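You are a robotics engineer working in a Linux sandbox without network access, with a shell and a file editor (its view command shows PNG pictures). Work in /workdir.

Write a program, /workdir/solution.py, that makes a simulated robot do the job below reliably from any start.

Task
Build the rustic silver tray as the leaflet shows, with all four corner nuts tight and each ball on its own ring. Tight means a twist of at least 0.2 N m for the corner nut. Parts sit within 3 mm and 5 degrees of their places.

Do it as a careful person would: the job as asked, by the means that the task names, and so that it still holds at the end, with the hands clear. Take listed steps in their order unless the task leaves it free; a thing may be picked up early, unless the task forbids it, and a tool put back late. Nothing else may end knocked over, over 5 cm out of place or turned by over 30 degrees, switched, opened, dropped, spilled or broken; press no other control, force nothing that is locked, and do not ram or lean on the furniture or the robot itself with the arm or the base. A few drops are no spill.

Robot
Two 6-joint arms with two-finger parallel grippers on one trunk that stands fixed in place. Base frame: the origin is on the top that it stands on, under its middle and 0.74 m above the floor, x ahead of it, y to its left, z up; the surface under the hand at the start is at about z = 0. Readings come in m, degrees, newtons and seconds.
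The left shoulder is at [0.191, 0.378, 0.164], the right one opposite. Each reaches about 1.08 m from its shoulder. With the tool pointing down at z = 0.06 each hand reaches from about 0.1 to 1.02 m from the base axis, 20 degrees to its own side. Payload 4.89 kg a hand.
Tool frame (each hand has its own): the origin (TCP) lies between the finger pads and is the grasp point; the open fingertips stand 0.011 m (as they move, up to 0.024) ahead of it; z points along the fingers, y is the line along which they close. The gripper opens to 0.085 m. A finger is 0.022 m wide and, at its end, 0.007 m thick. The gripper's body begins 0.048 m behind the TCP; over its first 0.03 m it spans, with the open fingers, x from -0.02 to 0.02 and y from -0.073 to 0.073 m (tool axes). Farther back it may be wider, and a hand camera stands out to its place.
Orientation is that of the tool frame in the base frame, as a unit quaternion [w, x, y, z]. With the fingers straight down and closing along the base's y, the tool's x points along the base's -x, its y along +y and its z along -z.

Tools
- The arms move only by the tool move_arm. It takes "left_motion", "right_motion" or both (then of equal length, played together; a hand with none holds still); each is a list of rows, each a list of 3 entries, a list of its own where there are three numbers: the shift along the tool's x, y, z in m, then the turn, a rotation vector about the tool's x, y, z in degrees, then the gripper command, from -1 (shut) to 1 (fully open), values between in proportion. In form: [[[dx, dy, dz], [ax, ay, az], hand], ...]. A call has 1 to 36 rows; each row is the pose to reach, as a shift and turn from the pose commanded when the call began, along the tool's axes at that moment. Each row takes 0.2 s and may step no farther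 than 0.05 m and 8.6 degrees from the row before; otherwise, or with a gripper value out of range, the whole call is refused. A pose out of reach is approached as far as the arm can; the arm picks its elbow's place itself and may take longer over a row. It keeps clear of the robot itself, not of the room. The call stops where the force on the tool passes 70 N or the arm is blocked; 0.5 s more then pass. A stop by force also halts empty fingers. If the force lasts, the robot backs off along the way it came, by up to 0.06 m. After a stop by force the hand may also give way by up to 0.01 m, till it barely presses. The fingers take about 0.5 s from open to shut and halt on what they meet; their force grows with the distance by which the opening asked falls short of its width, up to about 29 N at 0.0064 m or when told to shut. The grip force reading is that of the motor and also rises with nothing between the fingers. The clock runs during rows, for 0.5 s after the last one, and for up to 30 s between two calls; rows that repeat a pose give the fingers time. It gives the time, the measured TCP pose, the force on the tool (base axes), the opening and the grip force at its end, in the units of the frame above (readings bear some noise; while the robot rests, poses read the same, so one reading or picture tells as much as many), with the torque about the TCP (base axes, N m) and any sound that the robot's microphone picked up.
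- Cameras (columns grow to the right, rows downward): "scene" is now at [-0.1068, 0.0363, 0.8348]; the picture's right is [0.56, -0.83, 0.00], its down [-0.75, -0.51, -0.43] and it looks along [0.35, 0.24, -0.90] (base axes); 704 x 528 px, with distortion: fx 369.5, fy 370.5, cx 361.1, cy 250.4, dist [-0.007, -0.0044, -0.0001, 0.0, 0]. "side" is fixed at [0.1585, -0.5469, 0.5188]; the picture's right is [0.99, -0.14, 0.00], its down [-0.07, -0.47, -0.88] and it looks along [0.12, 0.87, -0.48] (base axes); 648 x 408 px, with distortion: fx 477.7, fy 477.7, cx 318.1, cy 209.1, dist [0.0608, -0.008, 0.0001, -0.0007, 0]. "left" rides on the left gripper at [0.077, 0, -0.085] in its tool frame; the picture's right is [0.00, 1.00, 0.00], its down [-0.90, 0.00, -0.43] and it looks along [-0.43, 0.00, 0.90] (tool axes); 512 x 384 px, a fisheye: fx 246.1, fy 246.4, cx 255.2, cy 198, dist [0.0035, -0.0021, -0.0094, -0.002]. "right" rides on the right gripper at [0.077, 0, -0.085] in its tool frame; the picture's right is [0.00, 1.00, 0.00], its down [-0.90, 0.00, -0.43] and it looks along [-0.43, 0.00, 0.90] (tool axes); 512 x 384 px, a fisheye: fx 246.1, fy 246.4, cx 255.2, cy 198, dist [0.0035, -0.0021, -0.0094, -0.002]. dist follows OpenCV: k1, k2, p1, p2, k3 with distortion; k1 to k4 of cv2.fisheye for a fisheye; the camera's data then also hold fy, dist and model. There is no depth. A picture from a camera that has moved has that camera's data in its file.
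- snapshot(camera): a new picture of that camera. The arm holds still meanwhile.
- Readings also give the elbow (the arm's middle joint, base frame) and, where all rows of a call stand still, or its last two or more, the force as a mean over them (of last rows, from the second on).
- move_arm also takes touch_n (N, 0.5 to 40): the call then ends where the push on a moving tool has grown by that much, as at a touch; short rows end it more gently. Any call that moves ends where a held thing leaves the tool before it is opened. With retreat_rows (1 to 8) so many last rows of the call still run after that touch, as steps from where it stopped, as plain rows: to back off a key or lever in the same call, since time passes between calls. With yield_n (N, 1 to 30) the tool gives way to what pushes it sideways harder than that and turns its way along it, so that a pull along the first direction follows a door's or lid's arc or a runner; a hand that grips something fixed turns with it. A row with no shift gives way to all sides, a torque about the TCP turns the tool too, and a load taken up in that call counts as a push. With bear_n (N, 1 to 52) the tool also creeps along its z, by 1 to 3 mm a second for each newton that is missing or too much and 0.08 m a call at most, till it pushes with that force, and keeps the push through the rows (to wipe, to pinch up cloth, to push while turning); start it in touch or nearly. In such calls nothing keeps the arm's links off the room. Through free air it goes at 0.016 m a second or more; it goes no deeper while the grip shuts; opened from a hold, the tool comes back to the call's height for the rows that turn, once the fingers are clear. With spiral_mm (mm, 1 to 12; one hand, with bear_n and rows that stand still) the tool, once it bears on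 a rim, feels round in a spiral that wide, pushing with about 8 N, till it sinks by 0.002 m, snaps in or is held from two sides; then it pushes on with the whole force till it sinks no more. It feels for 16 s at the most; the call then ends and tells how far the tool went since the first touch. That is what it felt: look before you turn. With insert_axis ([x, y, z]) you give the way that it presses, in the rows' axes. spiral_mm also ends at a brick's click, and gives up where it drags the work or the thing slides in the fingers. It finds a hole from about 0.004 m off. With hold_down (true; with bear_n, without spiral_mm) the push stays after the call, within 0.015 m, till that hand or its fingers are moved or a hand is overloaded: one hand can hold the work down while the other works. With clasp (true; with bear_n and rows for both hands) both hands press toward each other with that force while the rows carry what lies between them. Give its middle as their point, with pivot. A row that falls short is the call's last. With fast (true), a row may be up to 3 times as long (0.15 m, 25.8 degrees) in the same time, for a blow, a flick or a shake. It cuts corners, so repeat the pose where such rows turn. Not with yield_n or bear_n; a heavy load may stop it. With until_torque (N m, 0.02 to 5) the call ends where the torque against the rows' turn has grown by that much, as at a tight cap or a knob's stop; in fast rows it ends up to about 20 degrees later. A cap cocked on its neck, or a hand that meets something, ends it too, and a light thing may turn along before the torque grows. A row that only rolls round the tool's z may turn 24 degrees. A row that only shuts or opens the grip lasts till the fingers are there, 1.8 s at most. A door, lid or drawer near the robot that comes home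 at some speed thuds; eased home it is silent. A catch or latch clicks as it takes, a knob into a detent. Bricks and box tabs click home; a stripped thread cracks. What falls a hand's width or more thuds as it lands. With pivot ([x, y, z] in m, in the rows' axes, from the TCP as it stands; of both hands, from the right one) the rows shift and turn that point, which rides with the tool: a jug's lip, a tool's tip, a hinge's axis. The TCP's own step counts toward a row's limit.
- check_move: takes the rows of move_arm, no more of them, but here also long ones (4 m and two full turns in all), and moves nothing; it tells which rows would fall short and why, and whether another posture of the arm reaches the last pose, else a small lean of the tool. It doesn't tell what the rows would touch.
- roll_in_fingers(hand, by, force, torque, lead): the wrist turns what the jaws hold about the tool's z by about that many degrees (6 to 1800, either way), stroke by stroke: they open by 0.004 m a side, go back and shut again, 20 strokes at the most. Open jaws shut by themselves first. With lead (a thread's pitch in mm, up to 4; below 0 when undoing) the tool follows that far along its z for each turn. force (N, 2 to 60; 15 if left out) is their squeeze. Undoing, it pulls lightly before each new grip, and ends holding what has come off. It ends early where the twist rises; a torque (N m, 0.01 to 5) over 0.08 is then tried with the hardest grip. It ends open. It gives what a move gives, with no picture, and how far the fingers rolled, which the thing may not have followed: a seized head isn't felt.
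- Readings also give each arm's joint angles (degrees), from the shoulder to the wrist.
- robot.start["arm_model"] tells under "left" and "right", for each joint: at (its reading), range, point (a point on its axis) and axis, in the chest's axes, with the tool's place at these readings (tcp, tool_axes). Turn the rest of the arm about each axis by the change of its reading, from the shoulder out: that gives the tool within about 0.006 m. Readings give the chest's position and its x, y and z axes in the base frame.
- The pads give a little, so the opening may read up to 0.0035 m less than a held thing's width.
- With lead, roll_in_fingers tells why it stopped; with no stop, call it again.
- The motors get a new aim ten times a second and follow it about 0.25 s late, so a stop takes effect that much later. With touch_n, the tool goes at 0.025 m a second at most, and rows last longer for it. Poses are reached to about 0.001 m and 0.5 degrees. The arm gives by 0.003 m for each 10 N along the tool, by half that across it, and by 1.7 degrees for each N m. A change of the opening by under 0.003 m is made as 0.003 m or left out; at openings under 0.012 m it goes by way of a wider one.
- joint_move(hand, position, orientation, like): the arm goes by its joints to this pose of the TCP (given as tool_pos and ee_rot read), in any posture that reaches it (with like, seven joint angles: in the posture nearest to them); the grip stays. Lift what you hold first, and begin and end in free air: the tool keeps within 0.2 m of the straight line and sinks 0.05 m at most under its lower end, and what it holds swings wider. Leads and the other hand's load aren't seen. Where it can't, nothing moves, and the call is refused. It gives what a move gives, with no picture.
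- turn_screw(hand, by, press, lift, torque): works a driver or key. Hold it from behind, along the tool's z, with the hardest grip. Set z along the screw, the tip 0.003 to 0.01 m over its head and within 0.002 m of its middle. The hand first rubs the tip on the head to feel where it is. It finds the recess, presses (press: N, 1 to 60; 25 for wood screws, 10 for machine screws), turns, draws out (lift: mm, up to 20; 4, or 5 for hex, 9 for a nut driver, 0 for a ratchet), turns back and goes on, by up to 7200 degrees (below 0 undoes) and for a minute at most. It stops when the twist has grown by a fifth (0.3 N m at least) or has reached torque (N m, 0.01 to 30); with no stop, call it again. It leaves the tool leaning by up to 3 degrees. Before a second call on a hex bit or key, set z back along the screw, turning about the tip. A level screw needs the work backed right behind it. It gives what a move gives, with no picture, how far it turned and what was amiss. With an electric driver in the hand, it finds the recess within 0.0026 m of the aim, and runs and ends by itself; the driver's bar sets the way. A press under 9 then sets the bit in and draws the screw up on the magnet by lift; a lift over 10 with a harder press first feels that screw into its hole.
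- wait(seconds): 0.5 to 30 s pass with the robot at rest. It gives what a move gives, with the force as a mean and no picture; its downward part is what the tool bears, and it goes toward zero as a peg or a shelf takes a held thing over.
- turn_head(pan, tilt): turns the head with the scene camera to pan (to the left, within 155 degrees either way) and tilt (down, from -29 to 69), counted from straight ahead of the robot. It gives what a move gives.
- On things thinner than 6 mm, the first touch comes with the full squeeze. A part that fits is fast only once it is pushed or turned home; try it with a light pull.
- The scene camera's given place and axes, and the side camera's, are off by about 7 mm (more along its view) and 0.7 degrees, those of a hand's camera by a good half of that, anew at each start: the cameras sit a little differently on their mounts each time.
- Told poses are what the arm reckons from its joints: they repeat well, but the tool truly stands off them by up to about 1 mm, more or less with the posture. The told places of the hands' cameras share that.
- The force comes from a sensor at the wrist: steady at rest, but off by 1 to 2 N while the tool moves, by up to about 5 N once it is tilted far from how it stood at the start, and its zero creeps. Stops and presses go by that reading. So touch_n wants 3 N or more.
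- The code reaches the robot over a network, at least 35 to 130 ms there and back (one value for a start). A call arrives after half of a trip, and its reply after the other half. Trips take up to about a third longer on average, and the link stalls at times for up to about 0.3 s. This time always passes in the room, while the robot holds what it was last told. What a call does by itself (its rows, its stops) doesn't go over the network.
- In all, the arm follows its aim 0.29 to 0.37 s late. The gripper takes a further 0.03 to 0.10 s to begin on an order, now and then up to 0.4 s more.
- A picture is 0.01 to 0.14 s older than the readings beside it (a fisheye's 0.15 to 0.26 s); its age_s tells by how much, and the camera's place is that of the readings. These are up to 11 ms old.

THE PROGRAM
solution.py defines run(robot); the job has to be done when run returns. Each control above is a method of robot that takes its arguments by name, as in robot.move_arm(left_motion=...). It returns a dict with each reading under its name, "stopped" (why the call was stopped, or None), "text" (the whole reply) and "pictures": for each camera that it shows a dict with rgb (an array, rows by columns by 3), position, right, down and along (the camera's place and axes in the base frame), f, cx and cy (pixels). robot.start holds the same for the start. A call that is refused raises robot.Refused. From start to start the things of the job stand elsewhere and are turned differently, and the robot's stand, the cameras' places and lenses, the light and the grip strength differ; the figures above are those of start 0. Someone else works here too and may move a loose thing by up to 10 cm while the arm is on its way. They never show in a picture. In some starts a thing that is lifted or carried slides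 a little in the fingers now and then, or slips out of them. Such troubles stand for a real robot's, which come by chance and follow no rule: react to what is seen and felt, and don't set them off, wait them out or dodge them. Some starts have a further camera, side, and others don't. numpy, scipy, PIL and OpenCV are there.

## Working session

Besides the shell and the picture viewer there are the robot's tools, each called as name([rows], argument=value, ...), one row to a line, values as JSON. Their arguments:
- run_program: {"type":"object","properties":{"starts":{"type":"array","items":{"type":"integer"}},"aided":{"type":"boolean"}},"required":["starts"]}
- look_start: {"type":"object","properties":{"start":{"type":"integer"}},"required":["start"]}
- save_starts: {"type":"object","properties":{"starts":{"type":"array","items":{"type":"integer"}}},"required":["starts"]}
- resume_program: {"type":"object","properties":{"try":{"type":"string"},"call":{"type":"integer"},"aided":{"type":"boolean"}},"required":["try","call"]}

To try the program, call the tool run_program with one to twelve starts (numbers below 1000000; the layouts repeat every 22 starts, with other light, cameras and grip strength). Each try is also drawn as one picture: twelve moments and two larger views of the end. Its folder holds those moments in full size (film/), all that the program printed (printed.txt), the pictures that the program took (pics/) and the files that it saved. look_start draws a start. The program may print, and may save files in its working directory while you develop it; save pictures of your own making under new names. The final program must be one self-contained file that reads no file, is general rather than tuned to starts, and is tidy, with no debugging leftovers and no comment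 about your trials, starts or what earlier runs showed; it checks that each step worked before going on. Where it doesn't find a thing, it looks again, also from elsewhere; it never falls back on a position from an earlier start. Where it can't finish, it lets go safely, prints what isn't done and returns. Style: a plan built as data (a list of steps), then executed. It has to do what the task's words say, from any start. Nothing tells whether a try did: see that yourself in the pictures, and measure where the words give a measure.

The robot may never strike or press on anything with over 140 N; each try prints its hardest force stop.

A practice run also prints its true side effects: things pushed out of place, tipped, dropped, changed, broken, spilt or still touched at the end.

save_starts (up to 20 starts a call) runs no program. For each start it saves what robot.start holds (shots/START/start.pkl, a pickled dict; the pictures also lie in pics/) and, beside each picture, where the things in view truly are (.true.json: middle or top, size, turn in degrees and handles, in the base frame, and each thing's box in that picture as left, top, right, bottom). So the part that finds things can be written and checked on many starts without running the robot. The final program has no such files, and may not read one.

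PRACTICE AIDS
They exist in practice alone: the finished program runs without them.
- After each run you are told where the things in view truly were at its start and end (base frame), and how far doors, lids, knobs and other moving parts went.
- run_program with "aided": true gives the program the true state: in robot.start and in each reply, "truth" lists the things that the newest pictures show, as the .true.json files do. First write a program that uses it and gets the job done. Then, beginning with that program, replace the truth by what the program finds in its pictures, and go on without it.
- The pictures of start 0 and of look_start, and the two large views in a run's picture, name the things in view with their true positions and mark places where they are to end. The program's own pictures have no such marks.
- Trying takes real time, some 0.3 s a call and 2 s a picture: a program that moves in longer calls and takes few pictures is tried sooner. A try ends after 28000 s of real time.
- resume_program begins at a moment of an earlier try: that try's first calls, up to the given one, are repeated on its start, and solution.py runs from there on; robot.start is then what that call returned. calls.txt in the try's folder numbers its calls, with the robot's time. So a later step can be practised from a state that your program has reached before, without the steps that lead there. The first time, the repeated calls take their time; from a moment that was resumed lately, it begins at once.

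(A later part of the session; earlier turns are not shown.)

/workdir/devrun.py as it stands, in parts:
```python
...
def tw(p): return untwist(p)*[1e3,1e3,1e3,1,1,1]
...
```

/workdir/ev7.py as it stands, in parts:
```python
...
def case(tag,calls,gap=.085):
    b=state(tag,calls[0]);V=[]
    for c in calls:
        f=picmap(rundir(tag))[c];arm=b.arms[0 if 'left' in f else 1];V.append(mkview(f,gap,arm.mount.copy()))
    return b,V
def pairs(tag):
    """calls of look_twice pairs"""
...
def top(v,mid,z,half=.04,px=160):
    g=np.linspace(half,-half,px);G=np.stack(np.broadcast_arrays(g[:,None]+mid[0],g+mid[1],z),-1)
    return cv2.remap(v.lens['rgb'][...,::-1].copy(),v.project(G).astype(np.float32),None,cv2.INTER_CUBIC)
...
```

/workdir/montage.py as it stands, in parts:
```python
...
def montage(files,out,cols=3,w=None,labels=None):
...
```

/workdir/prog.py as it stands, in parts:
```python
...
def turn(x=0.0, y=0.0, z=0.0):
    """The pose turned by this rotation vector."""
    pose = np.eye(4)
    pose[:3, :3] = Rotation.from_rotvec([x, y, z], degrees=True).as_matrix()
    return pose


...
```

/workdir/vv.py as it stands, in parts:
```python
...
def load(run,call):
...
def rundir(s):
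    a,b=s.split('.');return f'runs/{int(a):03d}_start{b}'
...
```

```bash
cd /workdir; cat lg.sh; for s in 30 33 37 38 40 44 45 46 47 51; do echo "--- $s"; grep -E "SABOT|##.*: |STOP|SOUND|made room|searched" runs/035_start$s/log.txt | grep -v "## done" | cut -c1-170 | head -40; done
```

```text
#!/bin/bash
# lg.sh RUN [from-regex]
sed -n "/${2:-.}/,\$p" /workdir/runs/$1*/log.txt | grep -v "track True" | sed 's/stopped in row.*(\(left\|right\) hand)[^[]*//; s/stopped in row [0-9]* //' | cut -c1-${3:-165}
--- 30
[255]   SOUND ['heard: thud']
[256]   SABOTAGE cap nut (431.4,-436.0,112.3 y-156.93 t0.1)
[256] ## cap nut 1: slipped (sabotage)
[266]   searched cap nut missing False
[355]   SOUND ['heard: thud']
[356]   SABOTAGE cap nut (412.9,-181.3,132.4 y-134.97 t0.2)
[356] ## cap nut 2: slipped (sabotage)
[366]   searched cap nut missing False
[390] ## cap nut 2: the fingers missed the cap nut
[503] ## cap nut 3: the cap nut is never where it was last seen
[537] ## cap nut 3: the cap nut is never where it was last seen
[679]   searched cap nut missing False
[824]   searched cap nut missing True
[824] ## cap nut 4: no loose cap nut is in sight
[875]   searched cap nut missing False
[892] ## cap nut 4: the fingers missed the cap nut
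[934]   searched cap nut missing False
[1079]   searched cap nut missing True
[1079] ## cap nut 4: no loose cap nut is in sight
[1122]   searched cap nut missing False
[1139] ## cap nut 4: the fingers missed the cap nut
[1181]   searched cap nut missing False
[1200] ## cap nut 4: the fingers missed the cap nut
[1337]   searched cap nut missing True
[1337] ## cap nut 4: no loose cap nut is in sight
[1380]   searched cap nut missing False
--- 33
[234]   SABOTAGE handle (350.8,-99.3,77.5 y-169.61 t0.1)
[234] ## layer 4: handle 2: slipped (sabotage)
[380]   searched handle missing True
[393]   SABOTAGE cap nut (474.3,-495.6,57.6 y-180.00 t0.2)
[393] ## cap nut 1: slipped (sabotage)
[535]   searched cap nut missing True
[547]   SOUND ['heard: thud']
[548]   SABOTAGE cap nut (466.1,-364.0,121.5 y-177.59 t0.2)
[548] ## cap nut 1: slipped (sabotage)
[689]   searched cap nut missing True
[707]   SABOTAGE cap nut (474.6,-496.3,57.2 y134.97 t0.4)
[707] ## cap nut 1: slipped (sabotage)
[849]   searched cap nut missing True
[936]   SOUND ['heard: thud']
[937]   SABOTAGE cap nut (457.6,-299.2,133.0 y173.81 t0.3)
[937] ## cap nut 2: slipped (sabotage)
[1081]   searched cap nut missing True
[1185]   SABOTAGE cap nut (384.6,-410.9,133.1 y-177.02 t0.2)
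[1185] ## cap nut 3: slipped (sabotage)
[1327]   searched cap nut missing True
[1536]   searched cap nut missing True
[1536] ## cap nut 4: no loose cap nut is in sight
[1672]   searched cap nut missing True
[1672] ## cap nut 4: no loose cap nut is in sight
[1808]   searched cap nut missing True
[1808] ## cap nut 4: no loose cap nut is in sight
[1944]   searched cap nut missing True
[1944] ## cap nut 4: no loose cap nut is in sight
--- 37
[100] ## layer 1: long slat 2: the fingers missed the long slat
[113]   SABOTAGE long slat (385.8,-317.6,104.2 y-169.63 t0.4)
[113] ## layer 1: long slat 2: slipped (sabotage)
[123]   searched long slat missing False
[179]   SABOTAGE short slat (496.7,-283.9,77.4 y83.27 t0.2)
[179] ## layer 2: short slat 1: slipped (sabotage)
[197]   searched short slat missing False
[236]   SABOTAGE long slat (367.5,-27.9,59.7 y179.77 t0.2)
[236] ## layer 3: long slat 1: slipped (sabotage)
[246]   searched long slat missing False
[342]   SABOTAGE handle (248.0,-256.8,77.4 y83.65 t0.3)
[342] ## layer 4: handle 2: slipped (sabotage)
[488]   searched handle missing True
[664]   SOUND ['heard: thud']
[665]   SABOTAGE cap nut (333.0,-166.1,113.2 y135.84 t0.3)
[665] ## cap nut 3: slipped (sabotage)
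[674]   searched cap nut missing False
[887]   SABOTAGE ring (495.2,-679.0,58.5 y179.87 t0.1)
[887] ## ring 4: slipped (sabotage)
[897]   searched ring missing False
--- 38
[53]   STOP stopped in row 1 (left hand): the force on the tool passed its limit at 70 N (the readings are from after the stop); the commanded pose is now the mea
[69]   STOP stopped in row 7 (left hand): the held thing left the tool; the commanded pose is now the measured one
[69] ## layer 1: long slat 1: the left arm did not get to [0.3  0.31 0.12]: stopped in row 7 (left hand): the held thing left the tool; the commanded pose is now the meas
[78]   searched long slat missing False
[93] ## layer 1: long slat 1: the long slat lies far off its place in the fingers
[250]   STOP stopped in row 3 (left hand): the held thing left the tool; the commanded pose is now the measured one
[250] ## layer 3: long slat 1: the left arm did not get to [0.31 0.37 0.12]: stopped in row 3 (left hand): the held thing left the tool; the commanded pose is now the mea
[259]   searched long slat missing False
[300]   SABOTAGE long slat (420.1,457.5,103.7 y126.47 t0.1)
[300] ## layer 3: long slat 2: slipped (sabotage)
[309]   searched long slat missing False
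[325]   SABOTAGE long slat (416.2,468.1,104.1 y131.88 t0.5)
[325] ## layer 3: long slat 2: slipped (sabotage)
[334]   searched long slat missing False
[488]   SABOTAGE cap nut (338.3,116.0,113.5 y144.11 t0.4)
[488] ## cap nut 2: slipped (sabotage)
[497]   searched cap nut missing False
[514]   SABOTAGE cap nut (353.4,48.1,57.7 y-164.83 t0.1)
[514] ## cap nut 2: slipped (sabotage)
[523]   searched cap nut missing False
[618] ## cap nut 3: the fingers missed the cap nut
[767]   SABOTAGE ring (367.0,248.0,76.8 y84.49 t0.3)
[767] ## ring 1: slipped (sabotage)
[776]   searched ring missing False
[791]   SABOTAGE ring (298.9,-28.8,61.5 y-134.61 t0.1)
[791] ## ring 2: slipped (sabotage)
[800]   searched ring missing False
[858]   SOUND ['heard: thud']
[859]   SABOTAGE ring (405.9,408.3,77.1 y-95.84 t0.3)
[859] ## ring 4: slipped (sabotage)
[868]   searched ring missing False
--- 40
[138]   SOUND ['heard: thud']
[139]   SABOTAGE short slat (377.9,561.5,104.6 y-70.99 t0.2)
[139] ## layer 2: short slat 2: slipped (sabotage)
[148]   searched short slat missing False
[214]   STOP stopped in row 5 (left hand): the held thing left the tool; the commanded pose is now the measured one
[214] ## layer 3: long slat 2: the left arm did not get to [0.35 0.53 0.09]: stopped in row 5 (left hand): the held thing left the tool; the commanded pose is now the mea
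[223]   searched long slat missing False
[266]   SABOTAGE handle (303.2,132.9,59.0 y-179.66 t0.2)
[266] ## layer 4: handle 1: slipped (sabotage)
[275]   searched handle missing False
[402]   SOUND ['heard: thud']
[403]   SABOTAGE cap nut (417.4,211.6,113.4 y148.90 t0.3)
[403] ## cap nut 2: slipped (sabotage)
[412]   searched cap nut missing False
[497]   SOUND ['heard: thud']
[498]   SABOTAGE cap nut (385.6,365.4,134.0 y155.87 t0.1)
[498] ## cap nut 3: slipped (sabotage)
[507]   searched cap nut missing False
[664]   SABOTAGE ring (399.3,427.5,77.3 y-95.19 t0.3)
[664] ## ring 1: slipped (sabotage)
[673]   searched ring missing False
--- 44
[60]   SABOTAGE long slat (433.3,510.1,102.8 y-134.23 t0.3)
[60] ## layer 1: long slat 1: slipped (sabotage)
[69]   searched long slat missing False
[107] ## layer 1: long slat 2: the long slat lies far off its place in the fingers
[498]   SABOTAGE cap nut (324.3,25.5,58.7 y-149.98 t0.3)
[498] ## cap nut 4: slipped (sabotage)
[507]   searched cap nut missing False
[585]   SABOTAGE ring (176.9,-22.7,61.5 y150.45 t0.2)
[585] ## ring 1: slipped (sabotage)
[594]   searched ring missing False
[666]   SOUND ['heard: thud']
[667]   SABOTAGE ring (412.6,182.5,117.6 y-133.94 t0.1)
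[667] ## ring 4: slipped (sabotage)
[676]   searched ring missing False
[751]   SABOTAGE small silver ball (354.1,-91.7,53.4 y-179.89 t0.1)
[751] ## small silver ball: slipped (sabotage)
[760]   searched small silver ball missing False
--- 45
[119]   SABOTAGE short slat (387.3,221.5,76.9 y-178.43 t0.5)
[119] ## layer 2: short slat 1: slipped (sabotage)
[136]   searched short slat missing False
[291]   SABOTAGE cap nut (452.9,111.7,111.2 y-179.20 t0.1)
[291] ## cap nut 1: slipped (sabotage)
[300]   searched cap nut missing False
[319]   SABOTAGE cap nut (258.2,1.1,107.2 y168.41 t0.2)
[319] ## cap nut 1: slipped (sabotage)
[328]   searched cap nut missing False
[491]   SABOTAGE cap nut (428.1,29.7,57.8 y150.09 t0.4)
[491] ## cap nut 3: slipped (sabotage)
[500]   searched cap nut missing False
[511]   SOUND ['heard: thud']
[512]   SABOTAGE cap nut (385.6,430.1,132.2 y-177.02 t0.3)
[512] ## cap nut 3: slipped (sabotage)
[521]   searched cap nut missing False
[709] ## ring 1: the ring does not go down to its place
[826]   SOUND ['heard: crash']
[826]   SABOTAGE large silver ball (280.4,-91.2,51.7 y-179.77 t0.3)
[826] ## large silver ball: slipped (sabotage)
[966]   searched large silver ball missing True
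[1099]   searched large silver ball missing True
[1099] ## large silver ball: no loose large silver ball is in sight
[1233]   searched large silver ball missing True
[1233] ## large silver ball: no loose large silver ball is in sight
[1367]   searched large silver ball missing True
[1367] ## large silver ball: no loose large silver ball is in sight
[1501]   searched large silver ball missing True
[1501] ## large silver ball: no loose large silver ball is in sight
--- 46
[456]   SOUND ['heard: thud']
[457]   SABOTAGE cap nut (361.0,-544.1,101.0 y165.23 t0.3)
[457] ## cap nut 4: slipped (sabotage)
[467]   searched cap nut missing False
--- 47
[95]   SABOTAGE long slat (376.4,-139.4,102.7 y-87.03 t0.1)
[95] ## layer 1: long slat 2: slipped (sabotage)
[105]   searched long slat missing False
[148]   SABOTAGE short slat (450.9,-185.1,102.8 y87.98 t0.0)
[148] ## layer 2: short slat 1: slipped (sabotage)
[158]   searched short slat missing False
[228] ## layer 3: long slat 1: the fingers missed the long slat
[408]   SABOTAGE cap nut (366.2,-486.8,106.6 y-143.17 t0.1)
[408] ## cap nut 2: slipped (sabotage)
[418]   searched cap nut missing False
[591]   made room ['toppled cap nut(503.2,-519.8,0.0 y-60.00 t0.0)']
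[591] ## cap nut 4: no arm can take the cap nut as it lies
[785]   SABOTAGE small silver ball (404.3,-642.0,53.7 y-180.00 t0.3)
[785] ## small silver ball: slipped (sabotage)
[795]   searched small silver ball missing False
--- 51
[267]   SOUND ['heard: thud']
[268]   SABOTAGE cap nut (407.2,195.1,125.6 y179.77 t0.2)
[268] ## cap nut 1: slipped (sabotage)
[409]   searched cap nut missing True
[565]   made room ['toppled cap nut(401.0,163.0,0.0 y-108.00 t0.0)']
[565] ## cap nut 3: no arm can take the cap nut as it lies
[706]   searched cap nut missing True
[706] ## cap nut 3: no loose cap nut is in sight
[846]   searched cap nut missing True
[846] ## cap nut 3: no loose cap nut is in sight
[986]   searched cap nut missing True
[986] ## cap nut 3: no loose cap nut is in sight
[1126]   searched cap nut missing True
[1126] ## cap nut 3: no loose cap nut is in sight
```

```bash
cd /workdir && ./lg.sh 035_start38 "step 2" 200 | head -48; sed -n 48,56p runs/035_start38/calls.txt | cut -c1-200
```

```text
[58] == step 2 layer 1: long slat 1 clock 191.7 real 263
[58] choose long slat left cost 1.51 (318.8,621.0,9.3 y-0.14 t0.1) tool (288.9,621.1,35.1 y-0.14 t0.1) -> (305.3,307.4,37.7 y85.40 t0.0)
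[62]   examine True (318.1,620.8,7.7 y-0.17 t2.2) 0.94
[68]   held [-30.1   -0.36  25.15   0.     0.    -0.02] 0.93 gap 0.0221 TRUE-est [ 0.2  1.  -0.6] tilt 1
[68]   carry 0.13
[69]   STOP 
[69] ## layer 1: long slat 1: the left arm did not get to [0.3  0.31 0.12]: 
[78]   note long slat(397.6,526.8,25.9 y29.04 t7.5)0.88 long slat(318.6,530.5,9.1 y-0.22 t2.9)0.81 toppled long slat(332.0,665.8,18.6 y-0.22 t31.5)0.70 long slat(318.6,575.9,9.4 y-0.24 t2.8)0.70 toppl
[78]   looked round long slat [411. 473.] missing False TILTED long slat(396,527,31 y30.0 t8)
[78]   searched long slat missing False
[83]   sighted False z 7.2 t1.9 0.32
[83] choose long slat left cost 2.63 (397.6,526.8,25.9 y29.04 t7.5) tool (394.5,525.9,51.4 y29.19 t7.2) -> (308.0,337.3,37.7 y-94.58 t0.0)
[87]   examine True (398.1,526.8,26.4 y28.90 t7.7) 0.93
[93] ## layer 1: long slat 1: the long slat lies far off its place in the fingers
[94]   carry 0.3
[96]   touch (387.9,-220.1,26.6 y-0.00 t0.1) dz 6.9
[103]   sighted False z 1.9 t0.6 0.29
[103] choose long slat left cost 14.72 (332.0,665.8,18.6 y-0.22 t31.5) tool (377.0,653.6,50.1 y179.76 t15.8) RELAY toppled long slat (365.0,-283.7,28.3 y-180.00 t45.0)
[107]   examine False (333.2,676.1,12.9 y-0.76 t48.8) 0.53
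[107] choose long slat left cost 10.65 (347.0,640.4,46.6 y-0.07 t36.1) tool (301.4,627.3,76.8 y-0.41 t18.1) RELAY toppled long slat (365.0,-283.7,28.3 y-180.00 t45.0)
[119]   note long slat(318.3,529.4,8.8 y-0.20 t2.5)0.91 long slat(318.5,575.3,8.8 y-0.08 t0.9)0.90 long slat(318.9,668.1,8.7 y-0.13 t3.3)0.89 short slat(304.0,713.5,8.7 y-0.01 t0.3)0.88 short slat(299
[119]   looked round long slat [347. 640.] missing False TILTED short slat(298,787,14 y-166.0 t14)
[119]   examine False (347.0,640.4,46.6 y-0.07 t36.1) 0.60
[119] choose long slat left cost 1.18 (320.0,-220.3,1.0 y179.86 t0.1) tool (290.1,-220.2,26.8 y-0.14 t0.1) -> (310.5,367.1,37.7 y-94.58 t0.0)
[131]   note gold ball(428.7,-92.8,7.0 y-0.00 t0.0)0.93 small silver ball(366.1,-125.0,6.8 y-0.00 t0.0)0.82 long slat(387.2,-220.6,0.1 y-0.08 t0.5)0.91
[131]   looked round long slat [ 320. -220.] missing False TILTED 
[131]   examine False (320.0,-220.3,1.0 y179.86 t0.1) 0.90
[131] choose long slat left cost 1.18 (387.2,-220.6,0.1 y-0.08 t0.5) tool (357.2,-220.7,25.8 y-0.08 t0.3) -> (310.5,367.1,37.7 y-94.58 t0.0)
[135]   examine True (387.5,-220.4,0.6 y-0.16 t0.3) 0.95
[140]   held [-29.66  -0.37  25.94  -0.     0.    -0.02] 0.91 gap 0.0221 TRUE-est [0.2 0.8 1. ] tilt 0
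[140]   carry 0.16
[142]   held [-29.66  -0.37  25.94  -0.     0.    -0.02] 0.91 gap 0.0221 TRUE-est [0.7 0.8 0.9] tilt 0
[146]   held [-29.66  -0.37  25.94  -0.     0.    -0.02] 0.91 gap 0.0221 TRUE-est [0.2 0.2 0.2] tilt 0
[146]   misfit 0.46 line_up 0.91 [-0.17 -0.35 65.16 -0.16 -0.01  0.04]
[147]   touch (311.4,366.4,96.0 y-94.46 t0.3) dz 7.1
[148]   bear held z 45.0 grip 26.1 F[ 0.7  0.3 -0.8] M[-0.03  0.09 -0.01] gap 0.0221
[149]   touch (310.4,366.9,38.3 y-94.62 t0.3) dz 3.4
[149]   slip_on True held z 12.2 grip 26.3 F[ 0.6  0.6 -0.5] M[-0.05  0.02 -0.02] gap 0.0221
[156]   misfit 1.55 sighted 0.69 [ 0.52  1.14  0.99 -0.    0.07 -0.15]
[156]   sighted True z 13.0 t0.1 0.69
[156] ## done: layer 1: long slat 1
[156] == step 3 layer 1: long slat 2 clock 454.3 real 1016
[156] choose long slat left cost 1.67 (318.9,668.1,8.7 y-0.13 t3.3) tool (289.0,667.2,34.5 y-0.13 t1.6) -> (456.1,294.9,37.7 y85.36 t0.0)
[160]   examine True (318.3,667.2,8.4 y-0.18 t1.1) 0.94
[165]   held [-30.48  -0.29  25.87  -0.    -0.     0.02] 0.96 gap 0.0221 TRUE-est [0.4 0.8 0.5] tilt 0
[165]   carry 0.16
[167]   held [-28.79  -0.29  25.87  -0.    -0.     0.02] 0.67 gap 0.0221 TRUE-est [-1.3  0.2  2.8] tilt 3
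[169]   held [-28.79  -0.29  25.87  -0.    -0.     0.02] 0.67 gap 0.0221 TRUE-est [-0.9  0.7  2.9] tilt 3
48 167.8 s snapshot
49 175.0 s move_arm
50 175.0 s snapshot
51 177.5 s move_arm
52 179.3 s move_arm
53 180.1 s move_arm
54 183.0 s move_arm
55 185.4 s move_arm
56 187.4 s move_arm
```

```bash
cd /workdir && ./lg.sh 035_start45 "step 14" 180 | head -60
```

```text
[671] == step 14 ring 1 clock 1582.9 real 2391
[671] choose ring left cost 1.72 (299.2,-27.5,7.7 y-0.00 t0.0) tool (299.2,-27.5,32.0 y45.00 t0.0) -> (392.8,438.3,36.3 y91.91 t0.0)
[675]   examine True (299.0,-27.6,8.2 y-0.00 t0.0) 0.85
[681]   held [-1.81  0.88 24.92  0.    0.    0.  ] 0.68 gap 0.038 TRUE-est [ 2.2 -0.8 -0.7] tilt 1
[681]   carry 0.16
[683]   held [-1.69  0.88 19.91  0.    0.   -0.  ] 0.63 gap 0.038 TRUE-est [ 2.2 -0.9 -0.8] tilt 0
[685]   held [-1.69  0.88 19.91  0.    0.   -0.  ] 0.63 gap 0.038 TRUE-est [ 2.6 -1.5 -0.4] tilt 0
[685]   misfit 0.61 line_up 0.63 [ 0.61  0.01 65.08 -0.08 -0.08 -0.22]
[688]   touch (394.0,436.6,34.9 y91.46 t0.0) dz 6.0
[689]   bear held z 15.0 grip 25.3 F[-0.9 -1.1  4.3] M[ 0.22 -0.05  0.05] gap 0.038
[690]   touch (394.0,436.5,34.9 y91.46 t0.0) dz 6.0
[691]   bear held z 15.0 grip 24.9 F[0.6 0.  3.8] M[ 0.21 -0.09  0.04] gap 0.038
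[692]   touch (394.5,436.8,34.9 y91.46 t0.0) dz 6.0
[693]   bear held z 15.0 grip 24.9 F[-0.8 -1.2  4.4] M[ 0.15 -0.08  0.02] gap 0.038
[693]   pressed False 3.0 misfit 1.01
[693]   nest False 3.0
[694]   carry 0.13
[696]   held [-1.69  0.88 19.91  0.    0.   -0.  ] 0.63 gap 0.038 TRUE-est [ 2.3 -0.7 -0.3] tilt 0
[698]   held [-1.69  0.88 19.91  0.    0.    0.  ] 0.63 gap 0.038 TRUE-est [ 2.2 -1.6 -0.3] tilt 0
[698]   misfit 0.91 line_up 0.63 [-0.24  0.88 65.19  0.08  0.08  0.27]
[700]   held [-1.69  0.88 19.91  0.    0.    0.  ] 0.63 gap 0.038 TRUE-est [ 2.1 -1.6 -0.6] tilt 0
[700]   misfit 0.31 line_up 0.63 [-0.2  -0.23 64.89  0.    0.16 -0.19]
[704]   touch (393.9,437.0,34.8 y91.46 t0.2) dz 5.9
[705]   bear held z 14.9 grip 24.8 F[-1.2 -0.8  4.3] M[ 0.13 -0.11  0.03] gap 0.038
[706]   touch (394.0,437.0,34.8 y91.46 t0.2) dz 5.9
[707]   bear held z 14.9 grip 25.3 F[ 0.1 -1.3  1.3] M[ 0.23 -0.05  0.01] gap 0.038
[708]   touch (393.9,437.1,34.8 y91.46 t0.2) dz 5.9
[709]   bear held z 14.9 grip 24.7 F[-0.2 -1.6  4.1] M[0.21 0.03 0.04] gap 0.038
[709]   pressed False 2.9 misfit 0.62
[709]   nest False 2.9
[709] ## ring 1: the ring does not go down to its place
[710]   carry 0.13
[712]   touch (319.0,621.8,30.9 y89.84 t0.2) dz 7.9
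[719]   sighted False z 8.5 t0.0 0.33
[719] choose ring left cost 1.74 (318.1,623.4,11.0 y-90.16 t0.2) tool (318.1,623.5,35.3 y-0.16 t0.2) -> (393.5,439.1,36.3 y-88.28 t0.0)
[723]   examine True (319.0,622.4,8.0 y-90.16 t0.2) 0.87
[728]   held [-0.95  1.25 24.04  0.   -0.    0.  ] 0.69 gap 0.038 TRUE-est [ 1.3 -1.6 -0.6] tilt 2
[728]   carry 0.13
[730]   held [-0.94  1.25 20.96  0.   -0.   -0.  ] 0.56 gap 0.038 TRUE-est [ 0.9 -0.7 -1.8] tilt 1
[732]   held [-0.94  1.25 20.96  0.   -0.   -0.  ] 0.56 gap 0.038 TRUE-est [ 0.8 -0.9 -1.8] tilt 1
[732]   misfit 0.43 line_up 0.56 [-0.4  -0.15 64.73  0.16 -0.   -0.08]
[734]   touch (392.6,438.8,34.9 y-88.22 t0.2) dz 4.9
[734]   pressed True 1.9 misfit 0.69
[734]   nest True 1.9
[737]   misfit 1.12 confirm 0.85 [ 1.12 -0.    0.    0.    0.   -0.  ]
[737] ## done: ring 1
[737] == step 15 ring 2 clock 1710.1 real 2490
[737] choose ring left cost 1.28 (226.0,-27.5,8.2 y-0.00 t0.0) tool (226.0,-27.5,32.5 y-75.00 t0.0) -> (362.3,382.5,36.3 y166.62 t0.0)
[741]   examine True (226.0,-27.6,8.2 y-0.00 t0.0) 0.78
[746]   held [-0.66  0.38 24.04  0.    0.   -0.  ] 0.69 gap 0.038 TRUE-est [-0.4 -0.8  0.1] tilt 0
[746]   carry 0.16
[749]   held [-0.66  0.38 24.04  0.   -0.   -0.  ] 0.69 gap 0.038 TRUE-est [ 0.2 -0.6 -0. ] tilt 0
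[751]   held [-2.93  0.38 24.36  0.    0.   -0.  ] 0.55 gap 0.038 TRUE-est [ 2.4 -0.6 -0.4] tilt 0
[751]   misfit 1.83 line_up 0.55 [-1.83 -0.02 64.14 -0.21 -0.14  0.18]
[753]   held [-2.93  0.38 24.36  0.   -0.   -0.  ] 0.55 gap 0.038 TRUE-est [ 2.3 -0.3 -0.4] tilt 1
[753]   misfit 0.27 line_up 0.55 [ 0.25 -0.09 65.16  0.07  0.35 -0.27]
[755]   touch (366.3,383.2,40.5 y166.33 t0.4) dz 7.2
[756]   bear held z 12.1 grip 25.6 F[-2.3 -2.1  3.8] M[ 0.18 -0.1   0.02] gap 0.038
[757]   touch (365.4,383.1,35.5 y166.33 t0.4) dz 2.1
[757]   pressed True -0.9 misfit 0.14
```

```bash
cd /workdir && sed -n '/step 1 /,/step 2 /p' runs/035_start38/log.txt | cut -c1-330; for s in 30 33 37 40 44 45 46 47 51; do sed -n '/step 1 /,/step 2 /p' runs/035_start$s/log.txt | grep -E "touch|STOP|path" | cut -c1-150; done; ls runs/035_start38 | head -50
```

```text
[38] == step 1 lay the floor within reach clock 118.0 real 224
[38] path 13 (299.9,355.6,0.0 y9.82 t0.0) (379.9,335.6,0.0 y87.82 t0.0) strain 109.26 -> 0.85
[40]   track True 1 (300.0,355.5,0.0 y9.78 t0.0) 0.94
[42]   touch (322.8,381.0,34.7 y9.98 t0.1) dz 3.4
[48]   track False 1 (367.9,335.6,0.0 y81.36 t0.0) 0.94
[48]   find_tray (352.4,332.3,0.0 y53.47 t0.0) 0.93
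[48] path 6 (352.4,332.3,0.0 y53.47 t0.0) (382.4,332.3,0.0 y85.97 t0.0) strain 4.49 -> 0.64
[50]   track True 1 (352.4,332.6,0.0 y53.39 t0.0) 0.94
[52]   touch (351.7,366.5,34.7 y53.75 t0.3) dz 3.4
[53]   STOP stopped in row 1 (left hand): the force on the tool passed its limit at 70 N (the readings are from after the stop); the commanded pose is now the mea
[58]   track True 1 (382.5,331.2,0.0 y85.40 t0.0) 0.93
[58]   find_tray (382.5,331.2,0.0 y85.40 t0.0) 0.93
[58] path 1 (382.5,331.2,0.0 y85.40 t0.0) (382.5,331.2,0.0 y85.40 t0.0) strain 0.60 -> 0.60
[58] ## done: lay the floor within reach
[58] == step 2 layer 1: long slat 1 clock 191.7 real 263
[40] path 10 (311.6,-225.8,0.0 y17.07 t0.0) (361.6,-215.8,0.0 y-41.43 t0.0) strain 105.47 -> 0.01
[44]   touch (293.1,-253.8,34.9 y92.43 t0.2) dz 3.6
[50] path 1 (362.1,-214.6,0.0 y-38.90 t0.0) (362.1,-214.6,0.0 y-38.90 t0.0) strain 0.15 -> 0.15
[40] path 9 (294.9,-220.9,0.0 y-77.69 t0.0) (374.9,-220.9,0.0 y-77.69 t0.0) strain 25.49 -> 0.16
[44]   touch (268.9,-198.5,35.0 y-2.75 t0.1) dz 3.7
[50] path 1 (373.5,-222.4,0.0 y-79.45 t0.0) (373.5,-222.4,0.0 y-79.45 t0.0) strain 0.33 -> 0.33
[40] path 15 (304.1,-300.4,0.0 y-10.79 t0.0) (414.1,-300.4,0.0 y-88.79 t0.0) strain 105.46 -> 0.00
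[44]   touch (335.4,-284.8,34.6 y-10.78 t0.3) dz 3.3
[50] path 8 (393.0,-317.9,0.0 y-42.84 t0.0) (373.0,-267.9,0.0 y-3.84 t0.0) strain 4.28 -> 4.67
[54]   touch (358.9,-315.0,34.8 y31.91 t0.2) dz 3.5
[60] path 1 (373.5,-269.6,0.0 y-6.78 t0.0) (373.5,-269.6,0.0 y-6.78 t0.0) strain 4.65 -> 4.65
[38] path 13 (296.0,359.9,0.0 y-11.98 t0.0) (386.0,339.9,0.0 y-89.98 t0.0) strain 210.77 -> 0.80
[42]   touch (326.9,375.1,34.8 y-12.06 t0.1) dz 3.5
[48] path 5 (379.2,336.7,0.0 y-72.29 t0.0) (369.2,336.7,0.0 y-98.29 t0.0) strain 4.97 -> 0.70
[52]   touch (351.5,356.1,34.7 y3.09 t0.0) dz 3.4
[58] path 1 (370.4,339.2,0.0 y-95.53 t0.0) (370.4,339.2,0.0 y-95.53 t0.0) strain 0.86 -> 0.86
[38] path 9 (296.1,333.2,0.0 y-88.92 t0.0) (376.1,343.2,0.0 y-95.42 t0.0) strain 110.36 -> 0.67
[42]   touch (318.1,306.2,34.4 y-89.03 t0.0) dz 3.1
[48] path 1 (374.6,340.8,0.0 y-92.97 t0.0) (374.6,340.8,0.0 y-92.97 t0.0) strain 0.92 -> 0.92
[38] path 14 (322.3,319.9,0.0 y-7.69 t0.0) (382.3,339.9,0.0 y-92.19 t0.0) strain 109.30 -> 0.75
[42]   touch (352.5,336.7,34.6 y-7.57 t0.0) dz 3.3
[48] path 4 (373.9,333.1,0.0 y-71.20 t0.0) (383.9,343.1,0.0 y-90.70 t0.0) strain 4.95 -> 0.79
[52]   touch (345.2,352.1,34.7 y3.78 t0.2) dz 3.4
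[58] path 1 (384.4,345.0,0.0 y-88.58 t0.0) (384.4,345.0,0.0 y-88.58 t0.0) strain 0.93 -> 0.93
[40] path 11 (271.4,-200.2,0.0 y15.31 t0.0) (371.4,-210.2,0.0 y-36.69 t0.0) strain 104.90 -> 0.02
[44]   touch (250.9,-227.6,34.8 y90.16 t0.2) dz 3.5
[50] path 1 (369.3,-209.4,0.0 y-33.93 t0.0) (369.3,-209.4,0.0 y-33.93 t0.0) strain 0.23 -> 0.23
[40] path 11 (308.0,-230.3,0.0 y20.76 t0.0) (358.0,-220.3,0.0 y-44.24 t0.0) strain 105.97 -> 0.00
[44]   touch (289.7,-259.7,34.5 y95.68 t0.2) dz 3.2
[50] path 1 (357.3,-218.6,0.0 y-41.14 t0.0) (357.3,-218.6,0.0 y-41.14 t0.0) strain 0.18 -> 0.18
[38] path 10 (245.8,333.8,0.0 y-90.66 t0.0) (335.8,313.8,0.0 y-90.66 t0.0) strain 106.85 -> 4.99
[45]   touch (267.3,306.2,34.5 y-90.81 t0.1) dz 3.2
[51] path 1 (336.1,314.3,0.0 y-90.94 t0.0) (336.1,314.3,0.0 y-90.94 t0.0) strain 4.99 -> 4.99
calls.txt
film
film.png
fits.pkl
log.txt
pics
printed.txt
solution.py
state1.pkl
state10.pkl
state11.pkl
state12.pkl
state13.pkl
state14.pkl
state15.pkl
state16.pkl
state17.pkl
state18.pkl
state19.pkl
state2.pkl
state20.pkl
state21.pkl
state22.pkl
state23.pkl
state24.pkl
state25.pkl
state26.pkl
state27.pkl
state3.pkl
state4.pkl
state5.pkl
state6.pkl
state7.pkl
state8.pkl
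state9.pkl
```

```bash
cd /workdir && python3 - <<'EOF'
from ev7 import *
for t,c in(('35.38',93),('35.44',107)):
    F=pickle.load(open(rundir(t)+'/fits.pkl','rb'))
    for f in F:
        if f[0]==c: print(t,f[4],devrun.tw(inverse(f[2])@f[5]@turn(x=180)),'%.2f'%f[6],f[8])
EOF
./lg.sh 035_start44 "step 3" 170 | head -14; python3 vv.py 2 640 35.38:93 35.44:107
```

```text
35.38 long slat [-0.   -0.21 25.71  0.    0.   -0.  ] 0.00 inspect
35.38 long slat [-0.   -0.21 25.71  0.    0.   -0.  ] 0.00 inspect
35.38 long slat [67.81 -0.19 25.71 -0.    0.    0.14] 0.20 inspect
35.38 long slat [67.48 -0.19 25.71 -0.    0.    0.14] 0.21 inspect
35.44 long slat [-28.47  -0.85  25.42   0.    -0.    -0.  ] 0.17 inspect
35.44 long slat [-28.47  -0.85  25.42   0.    -0.    -0.  ] 0.17 inspect
35.44 long slat [-60.35  -0.82  25.42   0.     0.    -0.07] 0.92 inspect
35.44 long slat [-60.35  -0.82  25.42   0.     0.    -0.07] 0.92 inspect
[98] == step 3 layer 1: long slat 2 clock 284.8 real 493
[98] choose long slat left cost 1.81 (318.2,531.4,8.2 y0.00 t2.8) tool (348.3,530.6,33.8 y-179.99 t1.4) -> (297.9,315.3,37.7 y87.04 t0.0)
[102]   examine True (318.3,530.8,8.9 y-0.01 t0.2) 0.95
[107] ## layer 1: long slat 2: the long slat lies far off its place in the fingers
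[108]   carry 0.3
[111]   touch (380.7,-221.0,26.3 y179.77 t0.2) dz 6.9
[114] choose long slat left cost 0.98 (320.4,-219.9,0.8 y-0.15 t0.2) tool (290.4,-219.8,26.4 y-0.15 t0.1) -> (297.9,315.3,37.7 y87.04 t0.0)
[118]   examine True (320.0,-219.6,0.0 y-0.16 t0.3) 0.95
[124]   held [-30.49   1.49  26.1   -0.    -0.     0.25] 0.87 gap 0.022 TRUE-est [ 0.8 -1.3 -0.2] tilt 0
[124]   carry 0.13
[126]   held [-30.49   1.49  26.1   -0.    -0.     0.25] 0.87 gap 0.022 TRUE-est [ 0.8 -1.9  0.2] tilt 1
[128]   held [-30.49   1.49  26.1   -0.    -0.     0.25] 0.87 gap 0.022 TRUE-est [ 0.2 -1.9  0.4] tilt 1
[128]   misfit 0.52 line_up 0.87 [ 0.08  0.39 65.41  0.33 -0.15 -0.05]
[129]   touch (300.6,315.2,96.6 y87.08 t0.3) dz 7.4
```

View /workdir/v/m1.png

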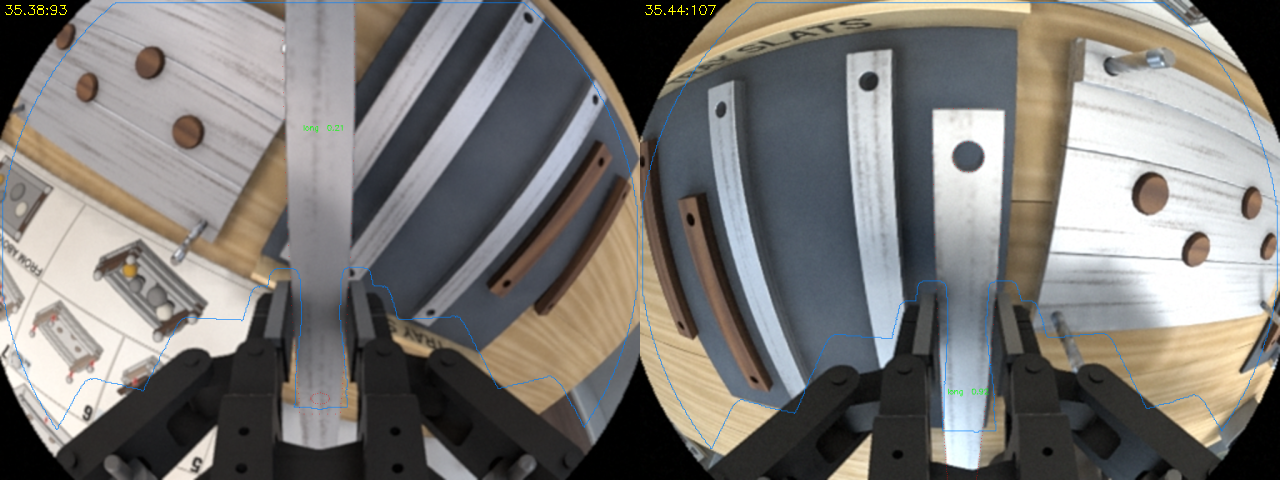

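```bash
cd /workdir && grep -A12 "survey back" runs/035_start33/log.txt | grep -E "back|nut"; ./lg.sh 035_start33 "step 10" 230 | grep -E "nut|==" | grep -v "looked round" | head -60
```

```text
[40] survey back 0.520 [-0.94  0.61] (294.9,-220.9,0.0 y-77.69 t0.0) 
   cap nut: (403.3,-522.9,7.9 y-0.00 t0.0)0.63 (473.3,-496.6,7.4 y-0.00 t0.0)0.56 (255.2,-524.1,7.1 y-0.00 t0.0)0.51 (224.7,-581.0,7.4 y-0.00 t0.0)0.43
[384] == step 10 cap nut 1 clock 1090.5 real 1717
[384] choose cap nut right cost 3.33 (474.8,-496.5,6.6 y-0.00 t0.0) tool (474.8,-496.5,34.1 y-0.00 t0.0) -> (470.1,-331.3,87.5 y10.68 t0.0)
[393]   SABOTAGE cap nut (474.3,-495.6,57.6 y-180.00 t0.2)
[393] ## cap nut 1: slipped (sabotage)
[403]   note gold ball(477.4,-644.0,8.3 y-0.00 t0.0)0.90 small silver ball(404.3,-643.4,9.4 y-0.00 t0.0)0.77 ring(422.4,-579.4,8.4 y-0.00 t0.0)0.80 ring(495.5,-579.7,8.1 y-0.00 t0.0)0.75 cap nut(474.3,-496.7,8.0 y-0.00 t0.0)0.52 c
[411]   note ring(422.4,-579.7,7.9 y-0.00 t0.0)0.79 cap nut(474.6,-496.5,7.5 y-0.00 t0.0)0.56 cap nut(404.0,-524.0,8.0 y-0.00 t0.0)0.51
[427]   note cap nut(258.0,-524.0,8.0 y-0.00 t0.0)0.50
[443]   note white ball(258.0,-643.6,10.4 y-0.00 t0.0)0.97 large silver ball(331.5,-643.8,11.0 y-0.00 t0.0)0.92 ring(336.1,-570.5,8.4 y-0.00 t0.0)0.84 ring(276.1,-579.6,8.2 y-0.00 t0.0)0.79 cap nut(258.0,-523.0,8.0 y-0.00 t0.0)0.5
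[535]   searched cap nut missing True
[535] choose cap nut right cost 3.48 (404.6,-523.5,5.4 y-0.00 t0.0) tool (404.6,-523.5,32.9 y-45.00 t0.0) -> (470.1,-331.3,87.5 y10.68 t0.0)
[548]   SABOTAGE cap nut (466.1,-364.0,121.5 y-177.59 t0.2)
[548] ## cap nut 1: slipped (sabotage)
[558]   note cap nut(475.1,-496.0,8.0 y-0.00 t0.0)0.54 cap nut(457.1,-410.0,8.0 y-0.00 t0.0)0.48
[566]   note cap nut(474.4,-496.4,7.7 y-0.00 t0.0)0.55 cap nut(457.0,-410.0,8.0 y-0.00 t0.0)0.45
[598]   note cap nut(258.0,-524.0,8.0 y-0.00 t0.0)0.51
[618]   note white ball(258.0,-643.7,10.1 y-0.00 t0.0)0.98 large silver ball(331.6,-643.8,10.7 y-0.00 t0.0)0.92 ring(336.2,-570.5,8.0 y-0.00 t0.0)0.84 ring(276.2,-579.6,7.7 y-0.00 t0.0)0.79 cap nut(258.4,-523.1,6.3 y-0.00 t0.0)0.5
[689]   searched cap nut missing True
[698] choose cap nut right cost 5.08 (475.0,-496.0,8.0 y-0.00 t0.0) tool (475.0,-496.0,35.5 y-45.00 t0.0) -> (470.1,-330.9,87.5 y10.65 t0.0)
[707]   SABOTAGE cap nut (474.6,-496.3,57.2 y134.97 t0.4)
[707] ## cap nut 1: slipped (sabotage)
[717]   note gold ball(477.3,-644.1,7.9 y-0.00 t0.0)0.90 small silver ball(404.0,-643.7,9.0 y-0.00 t0.0)0.79 ring(422.3,-579.5,8.2 y-0.00 t0.0)0.80 ring(495.5,-579.8,7.7 y-0.00 t0.0)0.75 cap nut(474.7,-496.3,8.0 y-0.00 t0.0)0.52 t
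[725]   note ring(422.3,-579.9,7.7 y-0.00 t0.0)0.78 cap nut(474.0,-497.0,8.0 y-0.00 t0.0)0.56 cap nut(457.0,-410.0,8.0 y-0.00 t0.0)0.46
[741]   note cap nut(258.0,-523.0,8.0 y-0.00 t0.0)0.51
[757]   note white ball(258.1,-643.7,9.8 y-0.00 t0.0)0.98 large silver ball(331.7,-643.8,10.5 y-0.00 t0.0)0.92 ring(336.3,-570.4,7.9 y-0.00 t0.0)0.83 ring(276.3,-579.4,7.4 y-0.00 t0.0)0.78 cap nut(258.0,-524.0,8.0 y-0.00 t0.0)0.53
[849]   searched cap nut missing True
[860] choose cap nut right cost 5.12 (475.0,-496.0,8.0 y-0.00 t0.0) tool (475.0,-496.0,35.5 y60.00 t0.0) -> (469.8,-330.8,87.5 y10.69 t0.0)
[926] ## done: cap nut 1
[926] == step 11 cap nut 2 clock 3140.8 real 4550
[926] choose cap nut right cost 3.70 (457.0,-410.0,8.0 y-0.00 t0.0) tool (457.0,-410.0,35.5 y-15.00 t0.0) -> (423.5,-84.8,87.5 y10.73 t0.0)
[937]   SABOTAGE cap nut (457.6,-299.2,133.0 y173.81 t0.3)
[937] ## cap nut 2: slipped (sabotage)
[947]   note cap nut(457.6,-368.3,0.0 y-0.00 t0.0)0.43
[955]   note ring(422.5,-579.8,8.0 y-0.00 t0.0)0.77 cap nut(458.0,-368.0,0.0 y-0.00 t0.0)0.44
[979]   note cap nut(258.0,-524.0,8.0 y-0.00 t0.0)0.51
[1019]   note white ball(257.9,-643.7,10.4 y-0.00 t0.0)0.98 large silver ball(331.5,-643.8,10.9 y-0.00 t0.0)0.91 ring(336.3,-570.5,7.9 y-0.00 t0.0)0.83 ring(276.1,-579.6,7.9 y-0.00 t0.0)0.80 cap nut(258.0,-524.0,8.0 y-0.00 t0.0)0.
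[1081]   searched cap nut missing True
[1090] choose cap nut right cost 5.82 (458.0,-368.0,0.0 y-0.00 t0.0) tool (458.0,-368.0,27.5 y-75.00 t0.0) -> (423.5,-84.8,87.5 y10.64 t0.0)
[1157] ## done: cap nut 2
[1157] == step 12 cap nut 3 clock 3934.7 real 5348
[1157] choose cap nut right cost 6.65 (258.0,-524.0,8.0 y-0.00 t0.0) tool (260.4,-528.1,37.2 y-60.00 t12.0) RELAY cap nut (357.5,-466.3,37.3 y29.99 t12.0)
[1170] choose cap nut right cost 3.73 (353.9,-469.2,7.4 y-149.91 t0.2) tool (353.9,-469.2,34.9 y0.09 t0.2) -> (276.0,-112.8,87.5 y10.65 t0.0)
[1174] choose cap nut right cost 3.73 (353.0,-469.8,8.2 y-0.00 t0.0) tool (353.0,-469.8,35.7 y-0.00 t0.0) -> (276.0,-112.8,87.5 y10.65 t0.0)
[1185]   SABOTAGE cap nut (384.6,-410.9,133.1 y-177.02 t0.2)
[1185] ## cap nut 3: slipped (sabotage)
[1195]   note ring(336.1,-570.8,7.7 y-0.00 t0.0)0.78 ring(422.3,-579.6,8.1 y-0.00 t0.0)0.76 cap nut(354.6,-468.9,8.0 y-0.00 t0.0)0.52
[1203]   note ring(422.6,-579.8,8.1 y-0.00 t0.0)0.76 cap nut(355.1,-468.9,7.0 y-0.00 t0.0)0.51
[1211]   note cap nut(355.0,-469.0,8.0 y-0.00 t0.0)0.53
[1327]   searched cap nut missing True
[1336] choose cap nut right cost 3.82 (355.0,-469.0,8.0 y-0.00 t0.0) tool (355.0,-469.0,35.5 y-45.00 t0.0) -> (277.1,-113.0,87.5 y10.34 t0.0)
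[1403] ## done: cap nut 3
[1403] == step 13 cap nut 4 clock 4709.9 real 6027
[1536]   searched cap nut missing True
[1536] ## cap nut 4: no loose cap nut is in sight
[1672]   searched cap nut missing True
[1672] ## cap nut 4: no loose cap nut is in sight
[1808]   searched cap nut missing True
[1808] ## cap nut 4: no loose cap nut is in sight
[1944]   searched cap nut missing True
[1944] ## cap nut 4: no loose cap nut is in sight
```

```bash
cd /workdir && cat > ev17.py <<'EOF'
from ev7 import *
def show(tag,cs,m,z,half=.04):
    b,V=case(tag,cs)
    return [top(v,m,z,half,px=240) for v in V],[f'{tag}:{c}' for c in cs]
if __name__=='__main__':
    print(pairs('35.33')[:24])
    ims=[];lab=[]
    for a in [('35.33',(421,423,425,427,437,439,441,443),(.2247,-.581),.02,.06)]:
        i,l=show(*a);ims+=i;lab+=l
    montage(ims,'v/m1.png',4,240,lab)
EOF
python3 ev17.py; grep -E "^\[(427|443)\]" runs/035_start33/log.txt
```

```text
[(71, 73), (100, 102), (123, 125), (147, 149), (171, 173), (196, 198), (219, 221), (238, 240), (242, 244), (246, 248), (250, 252), (254, 256), (258, 260), (265, 267), (269, 271), (273, 275), (277, 279), (284, 286), (288, 290), (292, 294), (296, 298), (302, 304), (306, 308), (312, 314)]
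[427]   note cap nut(258.0,-524.0,8.0 y-0.00 t0.0)0.50
[427]   looked round cap nut [ 200. -404.] missing True TILTED 
[443]   note white ball(258.0,-643.6,10.4 y-0.00 t0.0)0.97 large silver ball(331.5,-643.8,11.0 y-0.00 t0.0)0.92 ring(336.1,-570.5,8.4 y-0.00 t0.0)0.84 ring(276.1,-579.6,8.2 y-0.00 t0.0)0.79 cap nut(258.0,-523.0,8.0 y-0.00 t0.0)0.51
[443]   looked round cap nut [ 200. -614.] missing True TILTED 
```

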